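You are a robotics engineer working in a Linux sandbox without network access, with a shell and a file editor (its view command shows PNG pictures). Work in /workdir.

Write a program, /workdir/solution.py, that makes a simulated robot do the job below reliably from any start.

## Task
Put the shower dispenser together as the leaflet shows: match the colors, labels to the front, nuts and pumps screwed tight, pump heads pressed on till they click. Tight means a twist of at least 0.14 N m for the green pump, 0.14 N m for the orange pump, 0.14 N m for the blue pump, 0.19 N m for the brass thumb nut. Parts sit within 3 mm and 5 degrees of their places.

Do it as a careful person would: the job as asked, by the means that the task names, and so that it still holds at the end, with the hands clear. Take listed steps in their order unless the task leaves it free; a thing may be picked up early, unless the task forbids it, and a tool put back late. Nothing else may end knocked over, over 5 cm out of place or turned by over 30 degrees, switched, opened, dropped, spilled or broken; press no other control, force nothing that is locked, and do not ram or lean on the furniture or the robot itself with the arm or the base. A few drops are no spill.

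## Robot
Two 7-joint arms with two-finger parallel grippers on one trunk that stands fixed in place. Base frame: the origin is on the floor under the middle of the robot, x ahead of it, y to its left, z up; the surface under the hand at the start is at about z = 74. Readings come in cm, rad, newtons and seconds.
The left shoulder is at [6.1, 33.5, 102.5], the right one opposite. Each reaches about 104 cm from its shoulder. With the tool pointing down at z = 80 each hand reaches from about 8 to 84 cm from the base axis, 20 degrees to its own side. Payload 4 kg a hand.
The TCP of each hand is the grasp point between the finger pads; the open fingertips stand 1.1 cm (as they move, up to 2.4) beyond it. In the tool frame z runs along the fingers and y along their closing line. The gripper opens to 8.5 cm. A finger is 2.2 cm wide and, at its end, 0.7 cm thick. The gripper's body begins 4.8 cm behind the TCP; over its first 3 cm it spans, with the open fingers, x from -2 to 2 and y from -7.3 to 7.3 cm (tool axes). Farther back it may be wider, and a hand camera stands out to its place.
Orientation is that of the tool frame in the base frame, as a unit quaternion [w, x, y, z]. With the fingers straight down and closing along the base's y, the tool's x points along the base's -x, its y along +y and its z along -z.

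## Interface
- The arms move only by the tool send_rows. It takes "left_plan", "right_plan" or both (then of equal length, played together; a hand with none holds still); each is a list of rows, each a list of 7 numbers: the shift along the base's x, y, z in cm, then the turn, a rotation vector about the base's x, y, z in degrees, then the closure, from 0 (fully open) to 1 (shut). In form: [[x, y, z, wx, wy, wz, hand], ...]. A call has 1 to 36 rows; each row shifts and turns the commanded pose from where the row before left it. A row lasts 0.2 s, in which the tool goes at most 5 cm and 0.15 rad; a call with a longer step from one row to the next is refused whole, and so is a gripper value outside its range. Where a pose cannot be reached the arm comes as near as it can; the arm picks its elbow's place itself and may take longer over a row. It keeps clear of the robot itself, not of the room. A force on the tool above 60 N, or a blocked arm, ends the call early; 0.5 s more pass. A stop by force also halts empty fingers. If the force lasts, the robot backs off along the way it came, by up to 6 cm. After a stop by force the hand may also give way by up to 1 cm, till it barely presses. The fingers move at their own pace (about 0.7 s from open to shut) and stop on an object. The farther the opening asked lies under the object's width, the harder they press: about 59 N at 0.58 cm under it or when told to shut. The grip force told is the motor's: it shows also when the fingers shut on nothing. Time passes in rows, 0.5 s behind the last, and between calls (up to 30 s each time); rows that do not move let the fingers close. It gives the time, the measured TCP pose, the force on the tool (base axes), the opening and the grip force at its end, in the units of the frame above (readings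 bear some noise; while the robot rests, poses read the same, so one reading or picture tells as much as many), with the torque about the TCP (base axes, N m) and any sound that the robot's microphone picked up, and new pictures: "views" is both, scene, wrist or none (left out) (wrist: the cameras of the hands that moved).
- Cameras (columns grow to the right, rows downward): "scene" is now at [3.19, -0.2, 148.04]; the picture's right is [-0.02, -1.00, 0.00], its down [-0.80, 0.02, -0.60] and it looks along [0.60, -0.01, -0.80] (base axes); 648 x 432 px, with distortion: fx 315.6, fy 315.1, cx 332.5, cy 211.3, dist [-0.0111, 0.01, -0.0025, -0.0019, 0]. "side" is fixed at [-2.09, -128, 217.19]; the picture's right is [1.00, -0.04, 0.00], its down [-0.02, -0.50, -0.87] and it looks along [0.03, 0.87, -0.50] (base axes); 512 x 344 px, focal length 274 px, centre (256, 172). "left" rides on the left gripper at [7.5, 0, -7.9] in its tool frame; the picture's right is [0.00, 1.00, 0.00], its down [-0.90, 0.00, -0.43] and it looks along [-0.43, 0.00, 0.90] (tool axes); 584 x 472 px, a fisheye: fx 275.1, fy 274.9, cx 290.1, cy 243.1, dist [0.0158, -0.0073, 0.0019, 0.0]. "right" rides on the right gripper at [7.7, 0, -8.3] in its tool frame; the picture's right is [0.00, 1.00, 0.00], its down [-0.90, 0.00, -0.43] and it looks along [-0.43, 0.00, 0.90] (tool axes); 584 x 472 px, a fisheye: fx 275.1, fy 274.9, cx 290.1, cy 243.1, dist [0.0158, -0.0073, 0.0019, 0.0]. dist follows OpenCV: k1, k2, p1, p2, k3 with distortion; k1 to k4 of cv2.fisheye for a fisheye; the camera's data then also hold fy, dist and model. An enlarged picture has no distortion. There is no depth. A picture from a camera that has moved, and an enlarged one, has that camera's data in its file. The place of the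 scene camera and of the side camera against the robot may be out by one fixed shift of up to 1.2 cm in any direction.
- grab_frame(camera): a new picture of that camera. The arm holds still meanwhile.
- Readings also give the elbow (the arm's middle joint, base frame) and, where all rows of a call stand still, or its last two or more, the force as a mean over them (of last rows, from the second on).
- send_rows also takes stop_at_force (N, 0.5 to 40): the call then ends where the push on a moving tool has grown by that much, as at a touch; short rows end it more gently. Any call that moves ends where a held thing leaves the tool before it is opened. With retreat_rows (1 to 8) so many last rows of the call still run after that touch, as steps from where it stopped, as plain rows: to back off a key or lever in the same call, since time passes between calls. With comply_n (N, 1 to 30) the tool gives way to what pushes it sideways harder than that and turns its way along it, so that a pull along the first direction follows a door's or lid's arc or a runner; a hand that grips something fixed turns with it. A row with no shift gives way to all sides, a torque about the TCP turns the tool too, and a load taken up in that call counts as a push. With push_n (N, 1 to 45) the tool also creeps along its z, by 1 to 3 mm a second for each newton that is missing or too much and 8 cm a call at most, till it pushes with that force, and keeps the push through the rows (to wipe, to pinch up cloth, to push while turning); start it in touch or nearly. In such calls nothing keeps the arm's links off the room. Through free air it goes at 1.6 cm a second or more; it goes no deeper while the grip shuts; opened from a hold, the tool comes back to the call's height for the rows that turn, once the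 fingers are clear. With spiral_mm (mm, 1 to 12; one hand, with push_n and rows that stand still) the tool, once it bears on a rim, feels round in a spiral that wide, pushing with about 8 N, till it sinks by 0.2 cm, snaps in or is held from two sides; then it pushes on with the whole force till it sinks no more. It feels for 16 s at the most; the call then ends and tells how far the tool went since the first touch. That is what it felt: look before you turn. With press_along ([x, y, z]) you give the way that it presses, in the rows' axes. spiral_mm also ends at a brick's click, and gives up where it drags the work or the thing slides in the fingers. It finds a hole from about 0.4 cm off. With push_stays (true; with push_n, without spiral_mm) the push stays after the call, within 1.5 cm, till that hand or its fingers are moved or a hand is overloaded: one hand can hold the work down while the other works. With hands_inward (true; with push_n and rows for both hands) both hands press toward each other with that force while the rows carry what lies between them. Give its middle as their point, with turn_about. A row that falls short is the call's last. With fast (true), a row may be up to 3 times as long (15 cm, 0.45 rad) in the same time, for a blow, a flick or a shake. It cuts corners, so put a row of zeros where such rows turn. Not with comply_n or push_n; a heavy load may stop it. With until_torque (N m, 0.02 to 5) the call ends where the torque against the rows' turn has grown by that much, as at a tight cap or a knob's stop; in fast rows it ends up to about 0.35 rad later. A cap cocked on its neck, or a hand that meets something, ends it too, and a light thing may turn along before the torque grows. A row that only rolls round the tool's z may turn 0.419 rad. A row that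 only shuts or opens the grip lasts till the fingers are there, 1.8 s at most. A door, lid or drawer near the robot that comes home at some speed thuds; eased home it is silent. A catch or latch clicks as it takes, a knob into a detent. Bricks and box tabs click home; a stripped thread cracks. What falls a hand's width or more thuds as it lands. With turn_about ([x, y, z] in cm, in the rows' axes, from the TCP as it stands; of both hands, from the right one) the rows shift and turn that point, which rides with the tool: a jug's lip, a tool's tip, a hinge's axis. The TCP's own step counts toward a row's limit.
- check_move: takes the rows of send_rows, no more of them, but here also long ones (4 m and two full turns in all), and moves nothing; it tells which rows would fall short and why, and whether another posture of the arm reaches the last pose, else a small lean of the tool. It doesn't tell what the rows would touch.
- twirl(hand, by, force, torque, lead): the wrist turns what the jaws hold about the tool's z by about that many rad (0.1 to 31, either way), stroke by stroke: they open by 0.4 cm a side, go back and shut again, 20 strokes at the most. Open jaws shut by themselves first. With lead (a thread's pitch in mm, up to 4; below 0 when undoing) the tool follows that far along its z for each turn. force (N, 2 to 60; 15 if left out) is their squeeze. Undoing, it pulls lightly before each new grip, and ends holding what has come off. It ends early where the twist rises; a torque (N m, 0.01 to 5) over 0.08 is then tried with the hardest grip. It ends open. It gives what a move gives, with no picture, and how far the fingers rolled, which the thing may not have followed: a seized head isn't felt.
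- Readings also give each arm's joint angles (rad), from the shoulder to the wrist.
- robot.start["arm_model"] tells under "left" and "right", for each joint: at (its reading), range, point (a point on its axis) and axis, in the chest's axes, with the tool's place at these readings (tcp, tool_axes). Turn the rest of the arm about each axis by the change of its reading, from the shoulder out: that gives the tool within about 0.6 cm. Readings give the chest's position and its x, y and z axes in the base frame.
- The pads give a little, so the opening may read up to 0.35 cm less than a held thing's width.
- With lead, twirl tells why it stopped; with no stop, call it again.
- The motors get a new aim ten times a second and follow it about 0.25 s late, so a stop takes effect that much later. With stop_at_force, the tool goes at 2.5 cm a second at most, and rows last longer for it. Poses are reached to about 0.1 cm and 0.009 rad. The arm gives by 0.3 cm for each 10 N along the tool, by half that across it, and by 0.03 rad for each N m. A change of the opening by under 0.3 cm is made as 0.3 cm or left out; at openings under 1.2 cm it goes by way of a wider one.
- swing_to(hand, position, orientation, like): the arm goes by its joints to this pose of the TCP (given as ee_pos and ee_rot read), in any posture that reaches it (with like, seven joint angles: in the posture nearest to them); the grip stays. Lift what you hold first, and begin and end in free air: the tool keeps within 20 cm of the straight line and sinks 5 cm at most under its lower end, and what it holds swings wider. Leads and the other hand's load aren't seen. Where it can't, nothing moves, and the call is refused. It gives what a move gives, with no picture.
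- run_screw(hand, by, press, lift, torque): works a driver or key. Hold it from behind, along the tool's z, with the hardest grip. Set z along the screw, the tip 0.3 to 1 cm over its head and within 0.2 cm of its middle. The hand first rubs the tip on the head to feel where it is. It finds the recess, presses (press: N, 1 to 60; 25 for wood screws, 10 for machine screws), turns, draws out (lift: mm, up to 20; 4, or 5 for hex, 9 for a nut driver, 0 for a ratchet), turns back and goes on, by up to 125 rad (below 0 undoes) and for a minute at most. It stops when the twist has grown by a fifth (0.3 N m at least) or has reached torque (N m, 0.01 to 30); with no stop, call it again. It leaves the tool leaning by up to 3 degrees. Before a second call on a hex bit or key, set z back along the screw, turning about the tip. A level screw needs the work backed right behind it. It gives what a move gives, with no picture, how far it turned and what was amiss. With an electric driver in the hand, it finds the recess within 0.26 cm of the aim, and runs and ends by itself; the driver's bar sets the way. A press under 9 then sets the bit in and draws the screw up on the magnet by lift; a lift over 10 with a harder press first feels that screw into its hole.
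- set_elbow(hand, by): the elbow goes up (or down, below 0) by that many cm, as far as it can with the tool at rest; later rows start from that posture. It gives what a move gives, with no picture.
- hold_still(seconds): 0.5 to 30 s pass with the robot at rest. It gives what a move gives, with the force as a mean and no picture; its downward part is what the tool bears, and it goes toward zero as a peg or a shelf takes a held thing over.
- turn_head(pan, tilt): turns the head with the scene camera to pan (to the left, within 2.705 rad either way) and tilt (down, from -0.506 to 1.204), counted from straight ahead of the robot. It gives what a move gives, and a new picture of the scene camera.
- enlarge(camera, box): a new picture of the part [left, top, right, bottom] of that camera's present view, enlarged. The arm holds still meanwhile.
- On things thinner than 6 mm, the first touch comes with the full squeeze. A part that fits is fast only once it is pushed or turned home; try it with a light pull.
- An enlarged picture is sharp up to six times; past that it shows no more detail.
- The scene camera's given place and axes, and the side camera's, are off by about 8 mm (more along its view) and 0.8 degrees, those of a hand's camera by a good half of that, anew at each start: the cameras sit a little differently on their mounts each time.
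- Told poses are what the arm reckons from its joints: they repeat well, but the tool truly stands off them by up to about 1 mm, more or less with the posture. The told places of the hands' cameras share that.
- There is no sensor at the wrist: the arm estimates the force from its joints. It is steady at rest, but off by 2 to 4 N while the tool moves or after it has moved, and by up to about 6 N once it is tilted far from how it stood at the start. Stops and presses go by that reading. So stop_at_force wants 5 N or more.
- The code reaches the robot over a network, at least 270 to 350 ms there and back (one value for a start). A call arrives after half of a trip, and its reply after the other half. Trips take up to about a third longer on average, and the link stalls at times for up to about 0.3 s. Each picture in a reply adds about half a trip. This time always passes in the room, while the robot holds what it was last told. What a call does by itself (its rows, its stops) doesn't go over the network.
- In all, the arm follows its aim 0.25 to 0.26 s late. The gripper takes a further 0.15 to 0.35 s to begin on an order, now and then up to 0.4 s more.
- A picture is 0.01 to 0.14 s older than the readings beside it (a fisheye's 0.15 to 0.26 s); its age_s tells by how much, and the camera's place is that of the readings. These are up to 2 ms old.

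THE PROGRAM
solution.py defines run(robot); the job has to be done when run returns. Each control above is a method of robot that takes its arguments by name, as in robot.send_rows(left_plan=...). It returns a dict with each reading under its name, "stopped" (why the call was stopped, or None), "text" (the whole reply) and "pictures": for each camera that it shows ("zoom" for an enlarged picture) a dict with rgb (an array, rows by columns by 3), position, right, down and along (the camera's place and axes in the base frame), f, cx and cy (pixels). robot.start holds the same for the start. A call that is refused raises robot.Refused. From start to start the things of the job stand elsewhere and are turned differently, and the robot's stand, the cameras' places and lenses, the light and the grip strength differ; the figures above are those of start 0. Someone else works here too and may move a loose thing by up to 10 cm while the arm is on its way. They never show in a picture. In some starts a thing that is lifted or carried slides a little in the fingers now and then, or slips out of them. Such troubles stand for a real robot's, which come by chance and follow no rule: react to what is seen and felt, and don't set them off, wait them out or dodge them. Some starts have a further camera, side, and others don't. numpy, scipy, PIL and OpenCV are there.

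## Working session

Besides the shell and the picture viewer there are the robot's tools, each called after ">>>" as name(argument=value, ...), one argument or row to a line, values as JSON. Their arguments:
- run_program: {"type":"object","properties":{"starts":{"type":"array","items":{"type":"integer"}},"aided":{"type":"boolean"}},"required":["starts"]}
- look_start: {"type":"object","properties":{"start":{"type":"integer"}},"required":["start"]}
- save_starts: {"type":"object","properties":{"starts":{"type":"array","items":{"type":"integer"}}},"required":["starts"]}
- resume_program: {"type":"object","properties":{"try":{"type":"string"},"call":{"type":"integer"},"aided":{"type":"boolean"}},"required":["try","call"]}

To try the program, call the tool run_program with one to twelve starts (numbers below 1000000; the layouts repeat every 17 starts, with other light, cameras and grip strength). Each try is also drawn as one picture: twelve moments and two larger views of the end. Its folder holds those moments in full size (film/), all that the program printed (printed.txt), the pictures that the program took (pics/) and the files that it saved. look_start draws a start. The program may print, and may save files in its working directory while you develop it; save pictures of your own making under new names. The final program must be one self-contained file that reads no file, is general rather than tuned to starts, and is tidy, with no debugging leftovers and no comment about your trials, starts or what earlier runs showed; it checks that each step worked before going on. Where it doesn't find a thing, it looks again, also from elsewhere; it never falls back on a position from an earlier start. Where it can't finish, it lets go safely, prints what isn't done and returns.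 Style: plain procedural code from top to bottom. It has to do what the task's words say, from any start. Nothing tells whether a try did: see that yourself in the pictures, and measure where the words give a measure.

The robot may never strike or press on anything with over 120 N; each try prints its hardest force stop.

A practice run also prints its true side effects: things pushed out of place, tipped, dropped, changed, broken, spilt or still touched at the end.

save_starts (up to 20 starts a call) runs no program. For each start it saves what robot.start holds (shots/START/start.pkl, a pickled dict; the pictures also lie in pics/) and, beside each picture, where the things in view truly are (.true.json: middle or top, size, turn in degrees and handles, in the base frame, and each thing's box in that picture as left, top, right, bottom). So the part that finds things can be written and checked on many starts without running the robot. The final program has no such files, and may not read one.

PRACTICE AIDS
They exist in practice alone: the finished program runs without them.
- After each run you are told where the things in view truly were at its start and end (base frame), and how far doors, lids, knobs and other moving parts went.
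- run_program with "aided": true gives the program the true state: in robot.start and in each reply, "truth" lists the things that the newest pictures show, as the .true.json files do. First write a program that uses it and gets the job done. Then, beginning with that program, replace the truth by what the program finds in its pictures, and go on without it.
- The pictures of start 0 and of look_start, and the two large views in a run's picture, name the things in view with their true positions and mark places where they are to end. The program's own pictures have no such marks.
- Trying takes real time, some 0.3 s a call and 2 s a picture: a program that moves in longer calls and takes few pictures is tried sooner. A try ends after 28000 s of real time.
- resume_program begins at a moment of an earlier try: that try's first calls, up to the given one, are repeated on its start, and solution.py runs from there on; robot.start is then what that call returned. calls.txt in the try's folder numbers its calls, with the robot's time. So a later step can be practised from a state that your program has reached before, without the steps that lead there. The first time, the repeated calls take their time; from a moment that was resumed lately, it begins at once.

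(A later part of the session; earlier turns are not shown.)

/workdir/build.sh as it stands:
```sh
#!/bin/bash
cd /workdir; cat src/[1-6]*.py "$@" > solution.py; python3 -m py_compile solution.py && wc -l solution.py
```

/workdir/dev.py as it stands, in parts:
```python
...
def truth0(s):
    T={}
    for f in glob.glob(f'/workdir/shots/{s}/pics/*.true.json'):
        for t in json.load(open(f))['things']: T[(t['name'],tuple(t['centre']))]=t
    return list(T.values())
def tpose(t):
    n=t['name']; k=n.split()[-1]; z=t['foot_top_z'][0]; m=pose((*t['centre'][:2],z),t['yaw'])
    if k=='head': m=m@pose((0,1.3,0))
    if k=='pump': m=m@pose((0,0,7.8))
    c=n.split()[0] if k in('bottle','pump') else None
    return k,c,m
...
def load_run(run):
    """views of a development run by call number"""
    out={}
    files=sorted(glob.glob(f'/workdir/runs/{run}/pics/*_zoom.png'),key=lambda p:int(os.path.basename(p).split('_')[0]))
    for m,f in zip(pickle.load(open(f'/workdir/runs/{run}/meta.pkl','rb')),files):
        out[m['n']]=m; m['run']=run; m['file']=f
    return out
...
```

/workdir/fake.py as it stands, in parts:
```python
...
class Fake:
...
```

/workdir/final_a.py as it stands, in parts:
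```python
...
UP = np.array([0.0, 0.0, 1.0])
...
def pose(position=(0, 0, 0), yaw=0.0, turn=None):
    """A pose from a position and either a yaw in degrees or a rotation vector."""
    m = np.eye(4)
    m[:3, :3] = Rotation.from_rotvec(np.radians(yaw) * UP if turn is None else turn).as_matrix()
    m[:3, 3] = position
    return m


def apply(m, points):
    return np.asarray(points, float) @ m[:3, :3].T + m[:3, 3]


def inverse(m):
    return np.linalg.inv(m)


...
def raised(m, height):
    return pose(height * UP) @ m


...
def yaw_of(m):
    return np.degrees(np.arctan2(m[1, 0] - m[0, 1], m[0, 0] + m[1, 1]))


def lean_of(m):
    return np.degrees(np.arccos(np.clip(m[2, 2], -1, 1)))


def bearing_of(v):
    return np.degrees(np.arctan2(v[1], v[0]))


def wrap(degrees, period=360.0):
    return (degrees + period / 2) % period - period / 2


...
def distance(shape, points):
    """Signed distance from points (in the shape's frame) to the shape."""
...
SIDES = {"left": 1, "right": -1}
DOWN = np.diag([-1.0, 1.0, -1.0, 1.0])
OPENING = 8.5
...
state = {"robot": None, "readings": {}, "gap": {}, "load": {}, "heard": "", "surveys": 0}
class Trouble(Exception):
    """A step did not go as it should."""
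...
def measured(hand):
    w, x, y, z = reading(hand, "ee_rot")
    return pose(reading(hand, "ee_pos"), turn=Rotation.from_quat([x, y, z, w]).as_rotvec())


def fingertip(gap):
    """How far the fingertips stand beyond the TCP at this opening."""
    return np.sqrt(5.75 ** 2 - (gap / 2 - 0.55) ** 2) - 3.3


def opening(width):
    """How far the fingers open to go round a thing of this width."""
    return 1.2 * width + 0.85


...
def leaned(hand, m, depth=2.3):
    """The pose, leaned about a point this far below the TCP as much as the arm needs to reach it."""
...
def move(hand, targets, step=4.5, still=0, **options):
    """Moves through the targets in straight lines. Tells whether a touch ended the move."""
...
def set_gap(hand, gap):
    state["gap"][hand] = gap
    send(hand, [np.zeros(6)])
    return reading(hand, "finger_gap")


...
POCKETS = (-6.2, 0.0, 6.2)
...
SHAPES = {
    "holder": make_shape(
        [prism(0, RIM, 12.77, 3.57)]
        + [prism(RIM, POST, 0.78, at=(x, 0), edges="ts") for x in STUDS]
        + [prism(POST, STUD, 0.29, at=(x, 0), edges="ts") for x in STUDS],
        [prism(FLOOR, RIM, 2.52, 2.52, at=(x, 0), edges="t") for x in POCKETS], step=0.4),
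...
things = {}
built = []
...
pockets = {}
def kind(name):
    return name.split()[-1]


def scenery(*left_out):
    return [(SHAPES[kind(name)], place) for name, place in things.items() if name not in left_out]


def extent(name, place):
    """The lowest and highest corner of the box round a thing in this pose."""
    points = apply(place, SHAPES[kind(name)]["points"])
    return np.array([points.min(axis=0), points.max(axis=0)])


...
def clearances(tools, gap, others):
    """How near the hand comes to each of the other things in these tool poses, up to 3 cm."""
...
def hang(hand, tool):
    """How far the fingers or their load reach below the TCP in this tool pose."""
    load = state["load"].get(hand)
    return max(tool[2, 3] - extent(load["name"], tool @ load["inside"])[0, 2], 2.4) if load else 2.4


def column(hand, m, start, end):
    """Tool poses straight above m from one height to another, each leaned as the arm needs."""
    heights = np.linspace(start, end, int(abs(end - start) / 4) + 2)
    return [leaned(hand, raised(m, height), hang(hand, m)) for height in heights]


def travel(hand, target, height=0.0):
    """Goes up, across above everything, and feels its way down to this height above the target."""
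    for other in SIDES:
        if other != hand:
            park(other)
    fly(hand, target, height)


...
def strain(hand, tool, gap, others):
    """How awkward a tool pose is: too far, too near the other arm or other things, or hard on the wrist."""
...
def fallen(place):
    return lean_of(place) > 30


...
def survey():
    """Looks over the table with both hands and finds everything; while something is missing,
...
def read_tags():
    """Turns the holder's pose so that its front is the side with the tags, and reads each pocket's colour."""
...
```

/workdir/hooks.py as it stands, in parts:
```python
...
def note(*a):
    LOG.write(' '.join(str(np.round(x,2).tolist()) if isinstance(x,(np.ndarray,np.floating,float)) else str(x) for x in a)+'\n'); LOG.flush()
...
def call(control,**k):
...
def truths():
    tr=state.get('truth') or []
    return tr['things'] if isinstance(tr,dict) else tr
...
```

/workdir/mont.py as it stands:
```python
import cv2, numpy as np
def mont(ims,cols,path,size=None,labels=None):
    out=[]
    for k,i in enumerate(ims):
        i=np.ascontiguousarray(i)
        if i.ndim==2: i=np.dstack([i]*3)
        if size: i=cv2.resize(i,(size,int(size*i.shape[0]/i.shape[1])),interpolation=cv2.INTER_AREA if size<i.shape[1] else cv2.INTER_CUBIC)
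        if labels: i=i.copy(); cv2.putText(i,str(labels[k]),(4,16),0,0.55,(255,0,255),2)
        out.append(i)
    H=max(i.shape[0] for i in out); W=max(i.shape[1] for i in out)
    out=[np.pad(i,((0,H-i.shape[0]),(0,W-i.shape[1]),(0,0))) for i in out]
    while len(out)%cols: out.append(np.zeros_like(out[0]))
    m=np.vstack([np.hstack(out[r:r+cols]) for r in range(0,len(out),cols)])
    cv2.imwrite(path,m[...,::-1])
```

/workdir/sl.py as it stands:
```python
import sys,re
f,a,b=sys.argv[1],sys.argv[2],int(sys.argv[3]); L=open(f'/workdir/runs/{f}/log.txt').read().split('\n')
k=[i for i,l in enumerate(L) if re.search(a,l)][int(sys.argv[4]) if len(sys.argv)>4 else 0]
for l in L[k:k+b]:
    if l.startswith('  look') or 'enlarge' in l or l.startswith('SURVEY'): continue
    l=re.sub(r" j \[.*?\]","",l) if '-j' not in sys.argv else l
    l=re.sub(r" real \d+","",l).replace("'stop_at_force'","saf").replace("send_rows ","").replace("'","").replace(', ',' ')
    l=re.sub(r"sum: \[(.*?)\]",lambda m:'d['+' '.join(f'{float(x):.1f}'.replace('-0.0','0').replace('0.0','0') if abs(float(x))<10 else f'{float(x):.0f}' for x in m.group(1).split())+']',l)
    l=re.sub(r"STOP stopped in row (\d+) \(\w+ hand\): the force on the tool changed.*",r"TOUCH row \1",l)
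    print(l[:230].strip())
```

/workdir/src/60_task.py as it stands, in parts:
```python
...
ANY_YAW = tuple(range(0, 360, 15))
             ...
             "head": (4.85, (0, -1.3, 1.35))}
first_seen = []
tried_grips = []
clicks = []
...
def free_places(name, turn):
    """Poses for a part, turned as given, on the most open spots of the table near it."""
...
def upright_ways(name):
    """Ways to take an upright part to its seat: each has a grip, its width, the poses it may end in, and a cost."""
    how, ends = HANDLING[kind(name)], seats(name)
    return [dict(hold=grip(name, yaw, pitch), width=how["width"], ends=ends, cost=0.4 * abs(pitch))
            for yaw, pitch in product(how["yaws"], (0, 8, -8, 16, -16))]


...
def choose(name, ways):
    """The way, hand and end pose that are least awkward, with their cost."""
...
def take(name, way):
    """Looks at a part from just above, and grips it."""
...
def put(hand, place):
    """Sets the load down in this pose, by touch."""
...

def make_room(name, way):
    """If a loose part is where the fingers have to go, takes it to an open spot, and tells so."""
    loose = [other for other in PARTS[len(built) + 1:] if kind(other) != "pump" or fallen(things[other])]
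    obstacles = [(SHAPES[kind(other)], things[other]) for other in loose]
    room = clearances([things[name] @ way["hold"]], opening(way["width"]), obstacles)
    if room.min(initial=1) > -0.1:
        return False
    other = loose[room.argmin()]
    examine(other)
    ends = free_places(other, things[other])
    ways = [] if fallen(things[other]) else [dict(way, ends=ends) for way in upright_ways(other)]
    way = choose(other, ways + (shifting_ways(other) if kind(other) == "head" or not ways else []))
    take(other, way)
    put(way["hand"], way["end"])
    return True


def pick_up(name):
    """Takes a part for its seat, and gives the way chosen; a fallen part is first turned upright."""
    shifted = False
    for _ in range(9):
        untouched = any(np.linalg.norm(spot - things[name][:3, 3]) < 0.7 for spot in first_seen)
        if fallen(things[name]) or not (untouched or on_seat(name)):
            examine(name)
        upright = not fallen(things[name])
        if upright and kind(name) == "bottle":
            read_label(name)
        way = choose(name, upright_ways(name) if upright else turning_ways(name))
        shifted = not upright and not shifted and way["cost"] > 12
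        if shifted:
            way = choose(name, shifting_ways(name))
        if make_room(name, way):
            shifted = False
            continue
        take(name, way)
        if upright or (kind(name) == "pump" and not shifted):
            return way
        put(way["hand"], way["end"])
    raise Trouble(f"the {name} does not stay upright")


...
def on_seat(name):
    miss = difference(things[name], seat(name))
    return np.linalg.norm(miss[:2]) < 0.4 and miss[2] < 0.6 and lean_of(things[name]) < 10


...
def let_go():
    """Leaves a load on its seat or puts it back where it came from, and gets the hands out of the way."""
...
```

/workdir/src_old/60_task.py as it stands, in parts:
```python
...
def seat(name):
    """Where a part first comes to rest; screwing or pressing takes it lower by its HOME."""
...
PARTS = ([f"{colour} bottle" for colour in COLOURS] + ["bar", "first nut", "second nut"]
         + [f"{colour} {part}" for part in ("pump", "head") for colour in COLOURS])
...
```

View /workdir/runs/019_start1705/film.png

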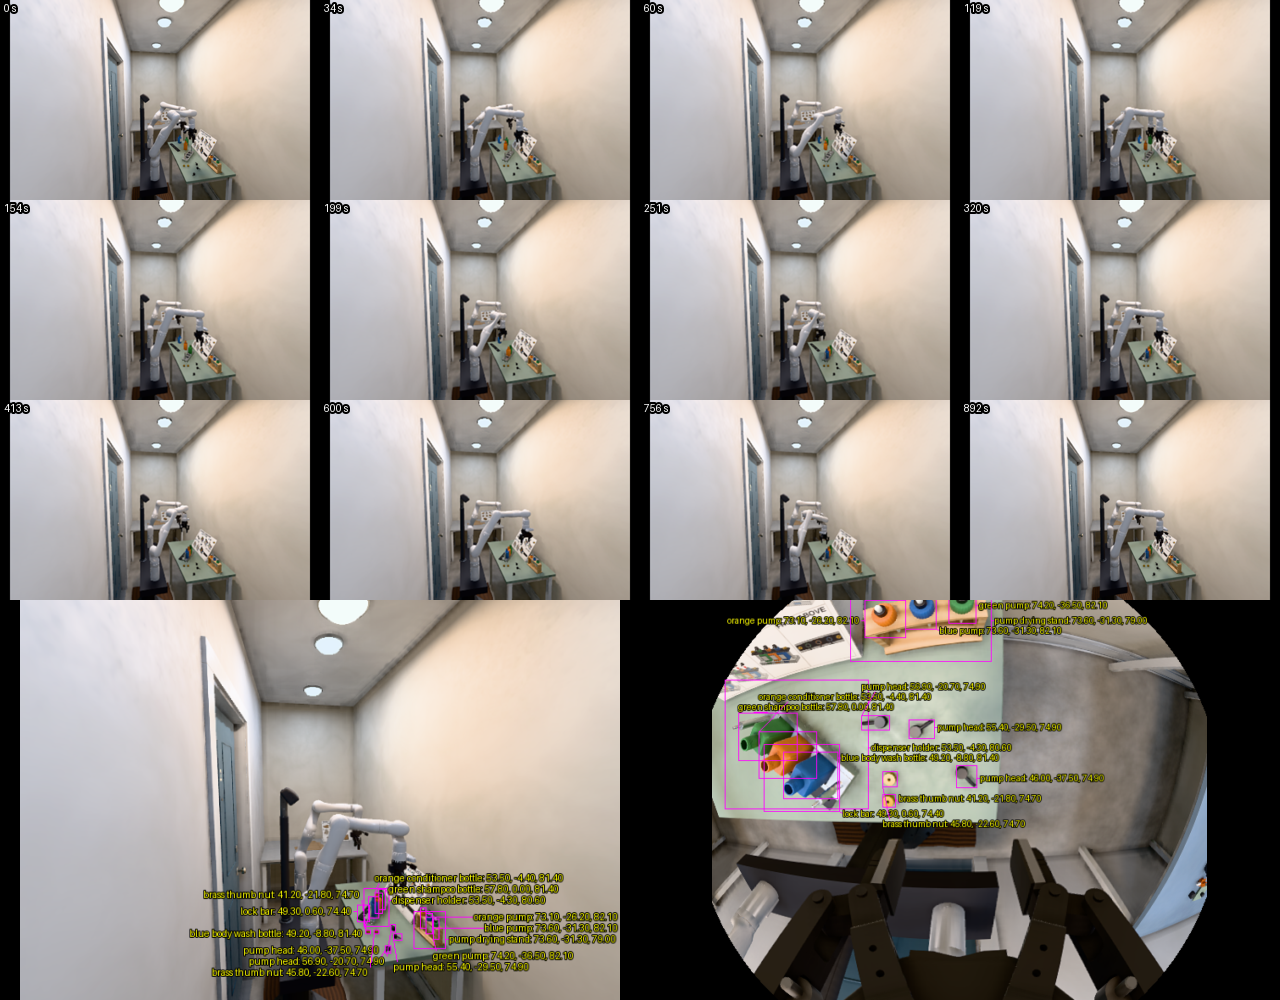

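```bash
cd /workdir; ls runs/019_start1705 runs/019_start1705/film; ls runs/019_start1705/pics | wc -l; sed -n 60,110p runs/019_start1705/calls.txt | cut -c1-220; cat runs/019_start1705/printed.txt | head -20 | cut -c1-200
```

```text
runs/019_start1705:
calls.txt
film
film.png
pics
printed.txt
solution.py

runs/019_start1705/film:
00_0s.png
01_34s.png
02_60s.png
03_119s.png
04_154s.png
05_199s.png
06_251s.png
07_320s.png
08_413s.png
09_600s.png
10_756s.png
11_892s.png
142
60 199.4 s enlarge
61 201.4 s send_rows
62 205.3 s swing_to
63 207.8 s send_rows
64 209.5 s send_rows
65 209.8 s enlarge
66 214.4 s send_rows
67 216.6 s send_rows
68 223.4 s send_rows
69 224.9 s send_rows
70 225.2 s enlarge
71 231.7 s send_rows
72 235.0 s send_rows
73 236.4 s send_rows
74 238.8 s send_rows
75 239.2 s enlarge
76 241.7 s send_rows
77 246.6 s swing_to
78 251.2 s send_rows
79 251.6 s enlarge
80 254.2 s send_rows
81 258.1 s swing_to
82 262.4 s send_rows
83 269.0 s send_rows
84 269.3 s enlarge
85 271.7 s send_rows
86 273.8 s send_rows
87 279.7 s send_rows
88 281.1 s send_rows
89 281.5 s enlarge
90 285.7 s send_rows
91 287.4 s send_rows
92 289.4 s send_rows
93 294.7 s swing_to
94 302.4 s send_rows
95 302.8 s enlarge
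96 308.8 s send_rows
97 309.1 s enlarge
98 313.6 s send_rows
99 313.9 s enlarge
100 315.4 s send_rows
101 319.5 s swing_to
102 327.2 s send_rows
103 327.5 s enlarge
104 333.6 s send_rows
105 333.9 s enlarge
106 338.4 s send_rows
107 338.7 s enlarge
108 370.1 s send_rows
109 374.3 s swing_to
110 379.5 s send_rows
Trouble: the bar slipped out of the left hand.
Trouble: the right hand met something on its way down.
Trouble: the left hand met something on its way down.
Trouble: the left hand met something on its way down.
Trouble: the right hand met something on its way down.
Trouble: the right hand met something on its way down.
Not done: bar, first nut, second nut, green pump, orange pump, blue pump, green head, orange head, blue head
```

```bash
cd /workdir; cat chaos.py; cat mkplans.py; cat plans.py | cut -c1-300; cat noscrew.py; cat collect.py | head -40; ls runs/019_start1705/pics | tail -4; grep -n -B3 -A12 "slipped" runs/015_start35/log.txt | sed -E 's/ j \[[^]]*\]//' | cut -c1-260 | head -8
```

```text
CHAOS=[]; RNG=np.random.default_rng(3)
_sd2=set_down
def set_down(hand,name,turn):
    if name in CHAOS:
        CHAOS.remove(name)
        here=measured(hand); level=max(extent(n,p)[1,2] for n,p in things.items() if n not in('leaflet',name))+2+hang(hand,here)
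        top=raised(here,level-here[2,3]); way=seat(name)[:3,3]-top[:3,3]; way[2]=0
        goal=nudge(top,np.r_[way*(RNG.uniform(0.6,0.7) if kind(name)=='pump' else RNG.uniform(0.25,0.6)),0,0,0])
        move(hand,[leaned(hand,top),leaned(hand,goal)],still=1)
        state['load'].pop(hand); set_gap(hand,8.5); note('CHAOS drop',name)
        raise Trouble('dropped on purpose')
    _sd2(hand,name,turn)
_st=screw_tight
def screw_tight(name):
    if not NOSCREW[0]: return _st(name)
    hand=min(SIDES,key=lambda h:np.linalg.norm(measured(h)[:2,3]-things[name][:2,3]))
    if lean_of(measured(hand)@DOWN)>20: travel(hand,leaned(hand,straight_over(name,yaw_of(measured(hand)@DOWN))),6)
    note('SEATED',look_at_seated(hand,name))
NOSCREW=[False]
_sv2=survey
def survey():
    _sv2()
    if NOSCREW[0]:
        for n in PARTS[len(built):]:
            if kind(n) in('nut','head') and MER.get(n,2)<1.65 and n==PARTS[len(built)] and not on_seat(n): raise Lost('weak')
_run2=run
def run(robot):
    key=round(robot.start['left_ee_pos'][0]+robot.start['right_ee_pos'][1],2)
    if key in PLANS:
        order=[n.strip('*') for n in PLANS[key]]; CHAOS[:]=[n.strip('*') for n in PLANS[key] if '*' in n]; NOSCREW[0]=True
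        PARTS[:]=order+[n for n in PARTS if n not in order]; ORDER[:]=order
    note('MODE',key,CHAOS)
    global survey
    sv=survey
    def survey():
        try: sv()
        except Lost:
            if not NOSCREW[0] or kind(PARTS[len(built)]) not in('nut','head'): raise
            gone=PARTS.pop(len(built)); things.pop(gone,None); note('SKIP',gone); raise Trouble('skipped')
    _run2(robot)
ORDER=[]
_in2=install
def install(name):
    if ORDER and name not in ORDER: let_go(); raise RuntimeError('test over')
    _in2(name)
import pickle,sys
N={'gb':'green bottle','ob':'orange bottle','bb':'blue bottle','bar':'bar','n1':'first nut','n2':'second nut','gp':'green pump','op':'orange pump','bp':'blue pump','gh':'green head','oh':'orange head','bh':'blue head'}
P={}
for a in sys.argv[1:]:
    n,l=a.split(':'); s=pickle.load(open(f'shots/{n}/start.pkl','rb'))
    P[round(s['left_ee_pos'][0]+s['right_ee_pos'][1],2)]=[N[x.strip('*')]+'*'*('*' in x) for x in l.split(',')]
open('plans.py','w').write(f'PLANS={P}\n'); print(P)
PLANS={24.94: ['green bottle*', 'green pump*', 'green head*', 'first nut*', 'second nut*'], 16.59: ['first nut*', 'orange bottle*', 'orange pump*', 'orange head*', 'blue bottle', 'blue pump', 'blue head*']}
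def screw_tight(name):
    hand=min(SIDES,key=lambda h:np.linalg.norm(measured(h)[:2,3]-things[name][:2,3]))
    note('SEATED',look_at_seated(hand,name))
RNG=np.random.default_rng(5)
def examine2(name,h,dx,box):
    CAND.clear()
    middle = extent(name, things[name]).mean(axis=0)
    hand = "left" if middle[1] > 0 else "right"
    for side in (60, 180, 300):
        tools = {turn: leaned(hand, tool_pose(middle + h * UP, side + turn) @ pose((dx, 0, 0)), h) for turn in (0, 25, -25, 50, -50)}
        cost = lambda t: strain(hand, tools[t], OPENING, scenery()) + 0.03 * abs(t) + 5 * hidden(scenery(name), middle[None], (tools[t] @ MOUNT)[:3, 3])[0]
        turn = min(tools, key=cost)
        if cost(turn)>8: note('near view not possible'); return
        add_view(hand, tools[turn], box)
    old=things[name]; find(name, views[-3:], middle[:2])
    note('EXAMINE2',name,CAND,terr(name)); things.setdefault(name,old)
def collect(robot):
    state.update(robot=robot, readings=robot.start, gap=dict.fromkeys(SIDES, OPENING))
    let_go(); survey(); pockets.update(zip(COLOURS,POCKETS))
    order=['green head','first nut','orange head','blue head','second nut']; k=0
    while state['readings']['time']<1450 and k<60:
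        name=order[k%5]; k+=1
        if name not in things: continue
        JOB[0]=name
        try:
            ends=[e for e in free_places(name,things[name])]
            ends=[e for e in ends if e[0,3]>48 and abs(e[1,3])<33] or ends
            way=choose(name,[dict(w,ends=ends) for w in (shifting_ways(name) if fallen(things[name]) else upright_ways(name))])
            if way['cost']>15: continue
            take(name,way); hand=way['hand']
            travel(hand,way['end']@way['hold'],RNG.uniform(10,16))
            move(hand,[leaned(hand,measured(hand)@pose(turn=(0,RNG.uniform(-0.5,0.5),0)))])
            state['load'].pop(hand); set_gap(hand,8.5); things.pop(name)
            look(hand,WIDE); T=list(truths()); call('grab_frame',camera='scene'); T+=truths()
            known=[extent(n,p).mean(0) for n,p in things.items() if kind(n)==kind(name)]
            T=[(min([np.linalg.norm(t['centre']-c) for c in known],default=9),i,t) for i,t in enumerate(T) if t['name'].split()[-1]==kind(name) and t['centre'][2]>73]
            if not T or max(T)[0]<2: note('GONE',name); continue
            t=max(T)[2]; note('DROPPED',name,t['centre'],t['tilt'])
            things[name]=pose((*t['centre'][:2],0))@resting(name,np.eye(4))
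            examine(name)
            if t['tilt']>135 or t['tilt']<30: examine2(name,8,3,[190,180,390,380])
        except Trouble as e:
            note('TROUBLE',e)
266_zoom.json
266_zoom.png
268_zoom.json
268_zoom.png
145-  96 send_rows r {'stop_at_force': 8, 'n': 4, 'sum': [0.23, -0.07, -3.23, -0.12, 0.11, 0.34]} t 292.7 real 9 p [46.33, -33.43, 76.69] yaw -179.8 lean 0.5 F [0.8, 1.4, 1.6] Tz 0.1 gap 3.92 0.1   
146-  97 send_rows r {'n': 1, 'sum': [0.0, 0.0, 0.0, 0.0, 0.0, 0.0]} t 294.1 real 6 p [46.35, -33.42, 76.72] yaw -179.8 lean 0.5 F [0.9, 1.4, 1.9] Tz 0.11 gap 2.56 44.0   
147-  98 send_rows r {'n': 16, 'sum': [18.21, 35.06, 16.13, 0.33, 0.01, 1.27]} t 295.8 real 9 p [46.41, -33.45, 88.98] yaw -179.8 lean 0.5 F [1.8, -0.5, 1.9] Tz -0.12 gap 0.0 32.2  STOP stopped in row 4 (right hand): the held thing left the tool; the commanded
148:TROUBLE the first nut slipped out of the right hand
149-  99 send_rows r {'n': 1, 'sum': [0.0, 0.0, 0.0, 0.0, 0.0, 0.0]} t 297.2 real 6 p [46.41, -33.45, 89.01] yaw -179.8 lean 0.6 F [1.0, 0.0, 1.4] Tz -0.1 gap 1.4 0.0   
150-  100 send_rows r {'n': 6, 'sum': [0.0, 0.0, 18.99, 0.0, -0.0, 0.0]} t 299.2 real 8 p [46.4, -33.42, 107.94] yaw -179.8 lean 0.5 F [1.2, -0.7, 0.5] Tz 0.08 gap 1.4 0.1   
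151-  101 swing_to r {'position': [52.0, -36.0, 108.0], 'orientation': [0, 1, 0, 0], 'like': [0, 0.4, 0, 1.4, 0, 1.34, 0]} t 300.8 real 5 p [52.04, -36.04, 107.98] yaw -179.9 lean 0.0 F [-0.9, 0.5, 0.3] Tz -0.23 gap 1.4 0.0   
152-  102 send_rows l {'n': 30, 'sum': [1.01, -18.99, -0.02, -0.05, 0.47, -180.11]} t 308.0 real 22 p [53.1, 17.04, 108.0] yaw 0.1 lean 0.2 F [-0.1, 1.0, -0.5] Tz 0.07 gap 8.53 0.1   
```

```bash
cd /workdir; python3 - <<'E'
p='src/60_task.py'; s=open(p).read()
a=s.index('def make_room('); b=s.index('def pick_up(')
s=s[:a]+'''def way_out(name):
    """The shift that takes a part into the open and past everything else; one that could roll goes along its axis."""
    place, others = things[name], scenery(name)
    points, belly = apply(place, SHAPES[kind(name)]["points"][::5]), apply(place, [BELLIES[kind(name)]])
    rolls = kind(name) in ("nut", "pump") and 30 < lean_of(place) < 135

    def room(spots):
        return min(distance(shape, apply(inverse(other), spots)).min() for shape, other in others)

    least, options = min(room(points), 0.5) - 0.2, []
    for turn in (0, 20, 160, 180, 200, 340) if rolls else range(0, 360, 20):
        for length in range(1, 20):
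            shift = apply(pose(yaw=bearing_of(place[:3, 2]) + turn), (length, 0, 0))
            if room(points + shift) < least:
                break
            astray = np.linalg.norm(np.maximum(np.abs((belly + shift)[0, :2] - [55, 0]) - [12, 38], 0))
            options.append((min(room(belly + shift), 8) - astray - 0.15 * length, shift))
    if not options:
        raise Trouble(f"the {name} is hemmed in")
    return max(options, key=lambda option: option[0])[1]


def drag(name):
    """Slides a part into the open, with the shut fingertips pressed lightly on it."""
    shift, others = way_out(name), scenery(name)
    belly = apply(things[name], BELLIES[kind(name)])
    depth = extent(name, things[name])[1, 2] - belly[2]

    def cost(way):
        return 0.5 * lean_of(way[1] @ DOWN) + sum(strain(way[0], pose(t * shift) @ way[1], 0, others) for t in (0, 0.5, 1))

    tools = [pose(belly + depth * UP, yaw) @ pose(turn=(0, np.radians(pitch), 0)) @ pose(fingertip(0) * UP) @ DOWN
             for yaw, pitch in product(ANY_YAW, (0, 12, -12, 24))]
    hand, tool = min(product(SIDES, tools), key=cost)
    state["gap"][hand] = 0
    travel(hand, tool, 2)
    if not move(hand, column(hand, tool, 2, -depth), step=0.3, stop_at_force=6):
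        raise Trouble(f"the {hand} hand did not find the {name}")
    move(hand, [pose(shift) @ measured(hand)], step=0.6, push_n=7)
    things[name] = pose(shift) @ things[name]
    move(hand, column(hand, measured(hand), 0, 5)[1:], step=2.5)


def make_room(name, way):
    """If the hand has no room to take a part in this way, gets the part into the open, and tells so."""
    room = clearances([things[name] @ way["hold"]], opening(way["width"]), scenery(name))
    if room.min() > -0.1 or on_seat(name):
        return False
    if kind(name) in ("bottle", "pump") and not fallen(things[name]):
        if kind(name) == "pump":
            return False
        ends = free_places(name, things[name])
        way = choose(name, [dict(way, hold=pose(yaw=90) @ way["hold"], ends=ends) for way in upright_ways(name)])
        take(name, way)
        put(way["hand"], way["end"])
    else:
        drag(name)
    return True


'''+s[b:]
s=s.replace('''first_seen = []
''','''# The point of a part over which the fingertips press to drag it.
BELLIES = {"bottle": (0, 0, 5), "bar": (3.1, 0, 0.45), "nut": (0, 0, 0.9), "pump": (0, 0, 0.9), "head": (0, 0, 1)}
first_seen = []
''')
open(p,'w').write(s)
E
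cat > resume.py <<'E'

def all_truth():
    call('grab_frame',camera='scene'); return list(truths())
_run6=run
def run(robot):
    state.update(robot=robot, readings=robot.start, gap=dict.fromkeys(SIDES, OPENING))
    T=all_truth(); P=[(t['name'].split()[0],*tpose(t)[:2]) for t in T]
    things['holder']=[m for c,k,m in P if k=='holder'][0]
    for c,k,m in P:
        if k=='bottle':
            x=apply(inverse(things['holder']),m[:3,3])
            if abs(x[1])<0.5: pockets[c]=min(POCKETS,key=lambda p:abs(p-x[0]))
    for n in PARTS:
        if kind(n)=='bottle' and n.split()[0] not in pockets: break
        C=[m for c,k,m in P if k==kind(n) and np.linalg.norm(m[:3,3]-seat(n)[:3,3])<1.2]
        if not C: break
        things[n]=C[0]; built.append(n)
    note('RESUMED',built,pockets); _run6(robot)
E
cat > draghook.py <<'E'

def true_of(name):
    call('grab_frame',camera='scene'); c=extent(name,things[name]).mean(0)
    C=[(np.linalg.norm(t['centre']-c),i,t) for i,t in enumerate(truths()) if t['name'].split()[-1]==kind(name)]
    return 'unseen' if not C else f"{min(C)[2]['centre']} yaw {min(C)[2]['yaw']} tilt {min(C)[2]['tilt']}"
_drag=drag
def drag(name):
    note('DRAG from',name,true_of(name),'shift',way_out(name)); _drag(name); note('DRAG to',true_of(name),'expected',extent(name,things[name]).mean(0))
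E
cat > stopafter.py <<'E'

_in7=install
def install(name):
    if name=='first nut': raise RuntimeError('test over')
    _in7(name)
E
./build.sh hooks.py draghook.py stopafter.py resume.py; python3 - <<'E'
from dev import *
import fake
R=fake.Fake(5); state.update(robot=R,readings=R.start)
things['holder']=pose((53.5,-4.3,74),-134); pockets.update(green=-6.2,orange=0,blue=6.2)
for n in PARTS[:3]: things[n]=seat(n)
things['bar']=pose((49.3,0.6,74),-133); t=time.time(); print(way_out('bar'),time.time()-t); print(choose('bar',upright_ways('bar'))['cost'])
E
```

```text
1649 solution.py
[-3.          5.19615242  0.        ] 0.3071117401123047
106.90660471373445
```

>>> resume_program(
  try="019_start1705",
  call=93,
  aided=true,
)

```text
start 1705: the program ran to its end; ended at 501 s after 60 calls; force stops 0; side effects: none; picture: runs/020_start1705/film.png
truly, at the start (base frame, cm): dispenser holder middle [53.5, -4.3, 80.6], turned -134.0 degrees; green shampoo bottle middle [63.3, 27.7, 80.6], turned 129.0 degrees; orange conditioner bottle middle [56.7, 15.0, 80.6], turned 144.0 degrees; blue body wash bottle middle [54.8, 37.0, 80.6], turned 27.0 degrees; lock bar middle [42.6, 23.8, 74.4], turned 104.0 degrees; green pump middle [74.2, -36.5, 82.1], turned -84.0 degrees; pump head middle [56.9, -20.7, 74.9], turned 179.0 degrees; orange pump middle [73.1, -26.2, 82.1], turned -84.0 degrees; pump head middle [55.4, -29.5, 74.9], turned 32.0 degrees; blue pump middle [73.6, -31.3, 82.1], turned -84.0 degrees; pump head middle [46.0, -37.5, 74.9], turned -47.0 degrees; brass thumb nut middle [41.2, -21.8, 74.7], turned -70.0 degrees; brass thumb nut middle [45.8, -22.6, 74.7], turned 4.0 degrees; shower dispenser leaflet middle [79.2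, 2.3, 87.3], turned -90.0 degrees; pump drying stand middle [73.6, -31.3, 79.0], turned -84.0 degrees
truly, at the end (base frame, cm): dispenser holder middle [53.5, -4.3, 80.6], turned -134.0 degrees; green shampoo bottle middle [57.8, 0.0, 81.4], turned -134.0 degrees; orange conditioner bottle middle [53.5, -4.4, 81.4], turned -134.0 degrees; blue body wash bottle middle [49.2, -8.8, 81.4], turned -134.0 degrees; lock bar middle [53.5, -4.3, 85.6], turned -134.0 degrees; green pump middle [74.2, -36.5, 82.1], turned -84.0 degrees; pump head middle [56.9, -20.7, 74.9], turned 179.0 degrees; orange pump middle [73.1, -26.2, 82.1], turned -84.0 degrees; pump head middle [55.4, -29.5, 74.9], turned 32.0 degrees; blue pump middle [73.6, -31.3, 82.1], turned -84.0 degrees; pump head middle [46.0, -37.5, 74.9], turned -47.0 degrees; brass thumb nut middle [41.2, -21.8, 74.7], turned -70.0 degrees; brass thumb nut middle [45.8, -22.6, 74.7], turned 4.0 degrees; shower dispenser leaflet middle [79.2, 2.3, 87.3], turned -90.0 degrees; pump drying stand middle [73.6, -31.3, 79.0], turned -84.0 degrees
Traceback (most recent call last):
  File "solution.py", line 1615, in run
    try: _run(robot)
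         ~~~~^^^^^^^
  File "solution.py", line 1507, in run
    install(name)
    ~~~~~~~^^^^^^
  File "solution.py", line 1630, in install
    if name=='first nut': raise RuntimeError('test over')
                          ^^^^^^^^^^^^^^^^^^^^^^^^^^^^^^^
RuntimeError: test over
```

```bash
cd /workdir; grep -E "RESUMED|PLAN|DRAG|EXAMINE|TROUBLE|SURVEY bar|LOAD|DOWN" runs/020_start1705/log.txt | cut -c1-200; python3 sl.py 020_start1705 "DRAG from" 14
```

```text
RESUMED ['green bottle', 'orange bottle', 'blue bottle'] {'green': -6.2, 'orange': 0.0, 'blue': 6.2}
SURVEY bar [49.34, 0.64, 73.99] 1.91 err [0.04, 0.04, -0.01] yaw -0.3 lean 0.0/180
EXAMINE bar ['0:2.16'] [49.26, 0.59, 73.93] err [-0.04, -0.01, -0.07] yaw -0.3 lean 0.1/180
PLAN bar right pitch 0.12 0.01 end [53.54, -4.3, 85.15] cost 106.23
DRAG from bar [49.3, 0.6, 74.4] yaw -133.0 tilt 180 shift [-3.29, 3.77, 0.0]
DRAG to unseen expected [45.97, 4.36, 74.38]
EXAMINE bar ['0:2.30'] [46.04, 4.33, 73.92] no truth
PLAN bar right pitch 0.06 0.01 end [53.54, -4.3, 85.15] cost 1.29
LOAD bar share [0.91] moved [0.07, -0.0, -0.08, 0.03, 0.1, 0.16] err [0.03, 0.06, 0.08] yaw 0.3 lean 0.4/180
DOWN bar [0.05, -0.02, 0.14]
DRAG from bar [49.3 0.6 74.4] yaw -133.0 tilt 180 shift [-3.29 3.77 0.0]
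30 l {n: 5 d[0 0 14 0 0 0]} t 404.4 p [48.81 6.06 108.05] yaw -84.8 lean 0.3 F [-0.5 0.3 -0.4] Tz -0.1 gap 8.5 0.1
31 swing_to l {position: [52.0 36.0 108.0] orientation: [0 1 0 0] like: [0 0.4 0 1.4 0 1.34 0]} t 411.6 p [52.01 36.0 108.03] yaw 180.0 lean 0.0 F [0.2 -0.3 -0.2] Tz -0.06 gap 8.5 0.1
32 r {n: 23 d[-0.6 39 -15 0 0 135]} t 417.9 p [51.37 2.79 92.59] yaw -44.8 lean 0.2 F [0.3 0.8 -0.1] Tz 0.07 gap 0.0 32.7
33 r {saf: 10 n: 6 d[0 0.1 -13 0.1 -0.1 -0.2]} t 424.5 p [51.43 2.88 79.29] yaw -44.8 lean 0.2 F [-0.3 1.5 0.9] Tz 0.18 gap 0.0 33.3
34 r {saf: 6 n: 10 d[-0.1 0 -2.5 0.1 -0.1 -0.2]} t 427.6 p [51.42 2.84 77.32] yaw -45.3 lean 0.4 F [0.9 1.9 0.4] Tz 0.07 gap 0.0 33.2  TOUCH row 10
35 r {push_n: 7 n: 9 d[-3.3 3.8 0 0 0 0]} t 430.2 p [48.14 6.64 77.31] yaw -45.3 lean 0.6 F [0.1 1.5 6.5] Tz -0.02 gap 0.0 33.2
36 r {n: 4 d[0 0 5.0 0 0 0]} t 431.8 p [48.03 6.55 81.93] yaw -45.3 lean 0.5 F [-0.1 1.6 -1.6] Tz -0.15 gap 0.0 32.9
DRAG to unseen expected [45.97 4.36 74.38]
38 r {n: 8 d[0 0 26 0 0 0]} t 435.6 p [48.1 6.59 107.89] yaw -45.3 lean 0.4 F [0.9 1.8 -1.4] Tz 0.11 gap 0.0 33.2
39 swing_to r {position: [52.0 -36.0 108.0] orientation: [0 1 0 0] like: [0 0.4 0 1.4 0 1.34 0]} t 440.4 p [52.06 -35.98 107.97] yaw 179.9 lean 0.2 F [1.8 1.6 -0.6] Tz 0.01 gap 0.0 33.2
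40 l {n: 21 d[-8.8 -36 -14 -0.1 0.1 -120]} t 445.5 p [43.15 -0.36 94.35] yaw 60.3 lean 0.2 F [-0.2 1.2 -0.1] Tz 0.02 gap 8.5 0.0
42 l {n: 21 d[8.3 4.7 0 0.1 -0.2 120]} t 451.1 p [51.44 4.23 94.38] yaw 179.8 lean 0.4 F [-0.4 1.7 -0.8] Tz 0.08 gap 8.5 0.0
```

```bash
cd /workdir; python3 - <<'E'
from dev import *
V=load_run('020_start1705'); ims=[];lab=[]
for m in V.values():
    if m['tag'] in('take','look_at_seated','set_down'): ims.append(cv2.imread(m['file'])[...,::-1]); lab.append('flipped '+m['tag'])
for m in load_run('018_start55').values():
    if m['job']=='bar' and m['tag'] in('take','look_at_seated','set_down'): ims.append(cv2.imread(m['file'])[...,::-1]); lab.append('normal '+m['tag'])
mont([(255*(i/255.)**0.6).astype(np.uint8) for i in ims],3,'pics/q10.png',size=520,labels=lab)
print([t for t in truth0(5) if 'bar' in t['name']][:1])
E
ls pics | grep -i -E "leaf" | head
```

```text
[{'name': 'lock bar', 'centre': [42.6, 23.8, 74.4], 'size': [25.6, 4.4, 0.9], 'yaw': 104.0, 'tilt': 0, 'foot_top_z': [74.0, 74.9], 'box': [286, 125, 442, 195]}]
leaf.png
```

View /workdir/pics/q10.png

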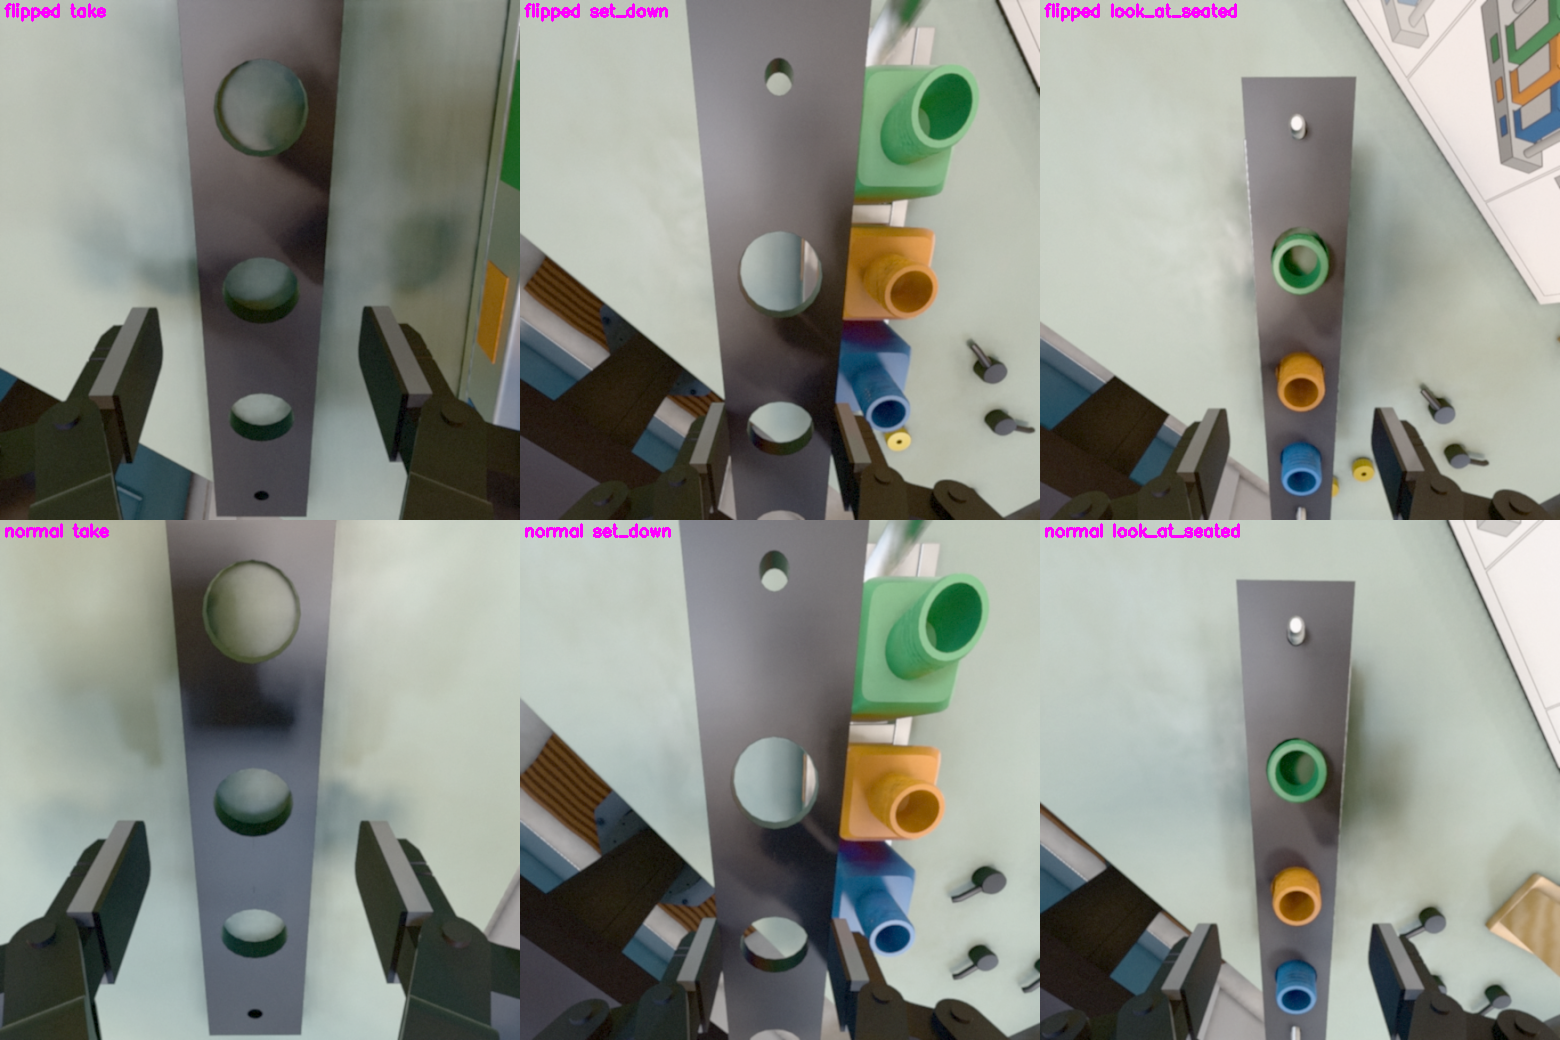

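```bash
cd /workdir; cat > chaos2.py <<'E'

def true_all(name):
    T=[t for m in META[-6:] for t in m['truth']]; S={}
    for t in T:
        if t['name'].split()[-1]==kind(name) and (kind(name) in('bar','nut','head') or t['name'].split()[0]==name.split()[0]):
            S[tuple(t['centre'])]=f"{np.round(apply(inverse(things['holder']),t['centre']),1).tolist()} yaw {wrap(t['yaw']-yaw_of(things['holder'])):.0f} tilt {t['tilt']}"
    return list(S.values())
def drop_near(name,way,rng):
    hand=way['hand']; load=state['load'][hand]
    for k in range(200):
        p=apply(things['holder'],(rng.uniform(-8,8),rng.choice([-1,1])*rng.uniform(*SPAN[kind(name)]),0))
        m=pose((*p[:2],way['end'][2,3]),rng.uniform(-25,25))@pose(-way['end'][:3,3])@way['end']
        tool=m@inverse(load['inside'])
        level=max(extent(n,q)[1,2] for n,q in things.items() if n not in('leaflet',name))+2+hang(hand,tool)
        tool=raised(tool,level-tool[2,3])
        if 46<p[0]<64 and strain(hand,leaned(hand,tool),8.5,scenery(name))<6+k/5: break
    travel(hand,leaned(hand,tool)); state['load'].pop(hand); set_gap(hand,8.5); note('CHAOS drop',name,apply(inverse(things['holder']),p))
SPAN={'bottle':(3,7),'bar':(1.5,6),'pump':(1,6),'nut':(2,6),'head':(2,6)}
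def screw_tight(name): note('SEATED',name)
def run(robot):
    key=round(robot.start['left_ee_pos'][0]+robot.start['right_ee_pos'][1],2); rng=np.random.default_rng(int(abs(key)*100))
    state.update(robot=robot, readings=robot.start, gap=dict.fromkeys(SIDES, OPENING)); fresh=False
    for item in PLANS[key]:
        name=item.strip('*'); JOB[0]=name
        if name not in PARTS or state['readings']['time']>LIMIT: continue
        PARTS.remove(name); PARTS.insert(len(built),name); note('ITEM',item,state['readings']['time']); tried_grips.clear()
        for attempt in range(4):
            try:
                if not fresh:
                    let_go()
                    try: survey()
                    finally:
                        if pockets: note('TRUE',name,true_all(name))
                if not pockets:
                    first_seen[:] = [things[part][:3, 3] for part in PARTS]; read_tags()
                fresh=False
                if '*' in item: drop_near(name,pick_up(name),rng)
                elif kind(name)=='head':
                    way=pick_up(name); put(way['hand'],min(free_places(name,things[name]),key=lambda e:strain(way['hand'],e@way['hold'],4,scenery(name)))); fresh=True; note('RECOVERED',name)
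                else: install(name); built.append(name); fresh=True; note('RECOVERED',name)
                break
            except Trouble as e:
                note('TROUBLE2',e); fresh=False
                if isinstance(e,Lost) or attempt==3: note('GIVEUP',name); PARTS.remove(name); things.pop(name,None); break
            except Exception:
                import traceback; note('CRASH',traceback.format_exc()); return
    let_go(); note('END')
LIMIT=1550
E
cat > draghook.py <<'E'

_drag=drag
def drag(name):
    note('DRAG from',name,extent(name,things[name]).mean(0),'lean',lean_of(things[name]),'shift',way_out(name)); _drag(name); note('DRAG expected',extent(name,things[name]).mean(0))
E
ls shots | tr '\n' ' '
```

```text
0 1 10 11 12 13 14 15 16 2 3 35 36 4 40 41 42 43 44 47 5 6 7 8 9 
```

>>> save_starts(
  starts=[73,71,75,82],
)

```text
shots/73: start.pkl, pics/000_scene.true.json, pics/000_right.true.json, pics/000_left.true.json, pics/000_side.true.json
shots/71: start.pkl, pics/000_scene.true.json, pics/000_right.true.json, pics/000_left.true.json, pics/000_side.true.json
shots/75: start.pkl, pics/000_scene.true.json, pics/000_right.true.json, pics/000_left.true.json, pics/000_side.true.json
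shots/82: start.pkl, pics/000_scene.true.json, pics/000_right.true.json, pics/000_left.true.json, pics/000_side.true.json
```

```bash
cd /workdir; python3 mkplans.py "73:gb,ob,bb*,bb*,bb,gp*,gp*,gp,op*,op" "71:gb,ob,bb,bar*,bar*,bar*,bar*,bar*,bar*,bar" "75:gb,ob,bb,bar,gp*,gp*,gp,op*,op*,op,bp*,bp" "82:gb,ob,bb,bar,n1*,n1,gh*,gh*,gh,n2*,n2,oh*,oh,bh*,bh" | cut -c1-200; ./build.sh hooks.py draghook.py plans.py chaos2.py
```

```text
{26.71: ['green bottle', 'orange bottle', 'blue bottle*', 'blue bottle*', 'blue bottle', 'green pump*', 'green pump*', 'green pump', 'orange pump*', 'orange pump'], 15.65: ['green bottle', 'orange bot
1671 solution.py
```

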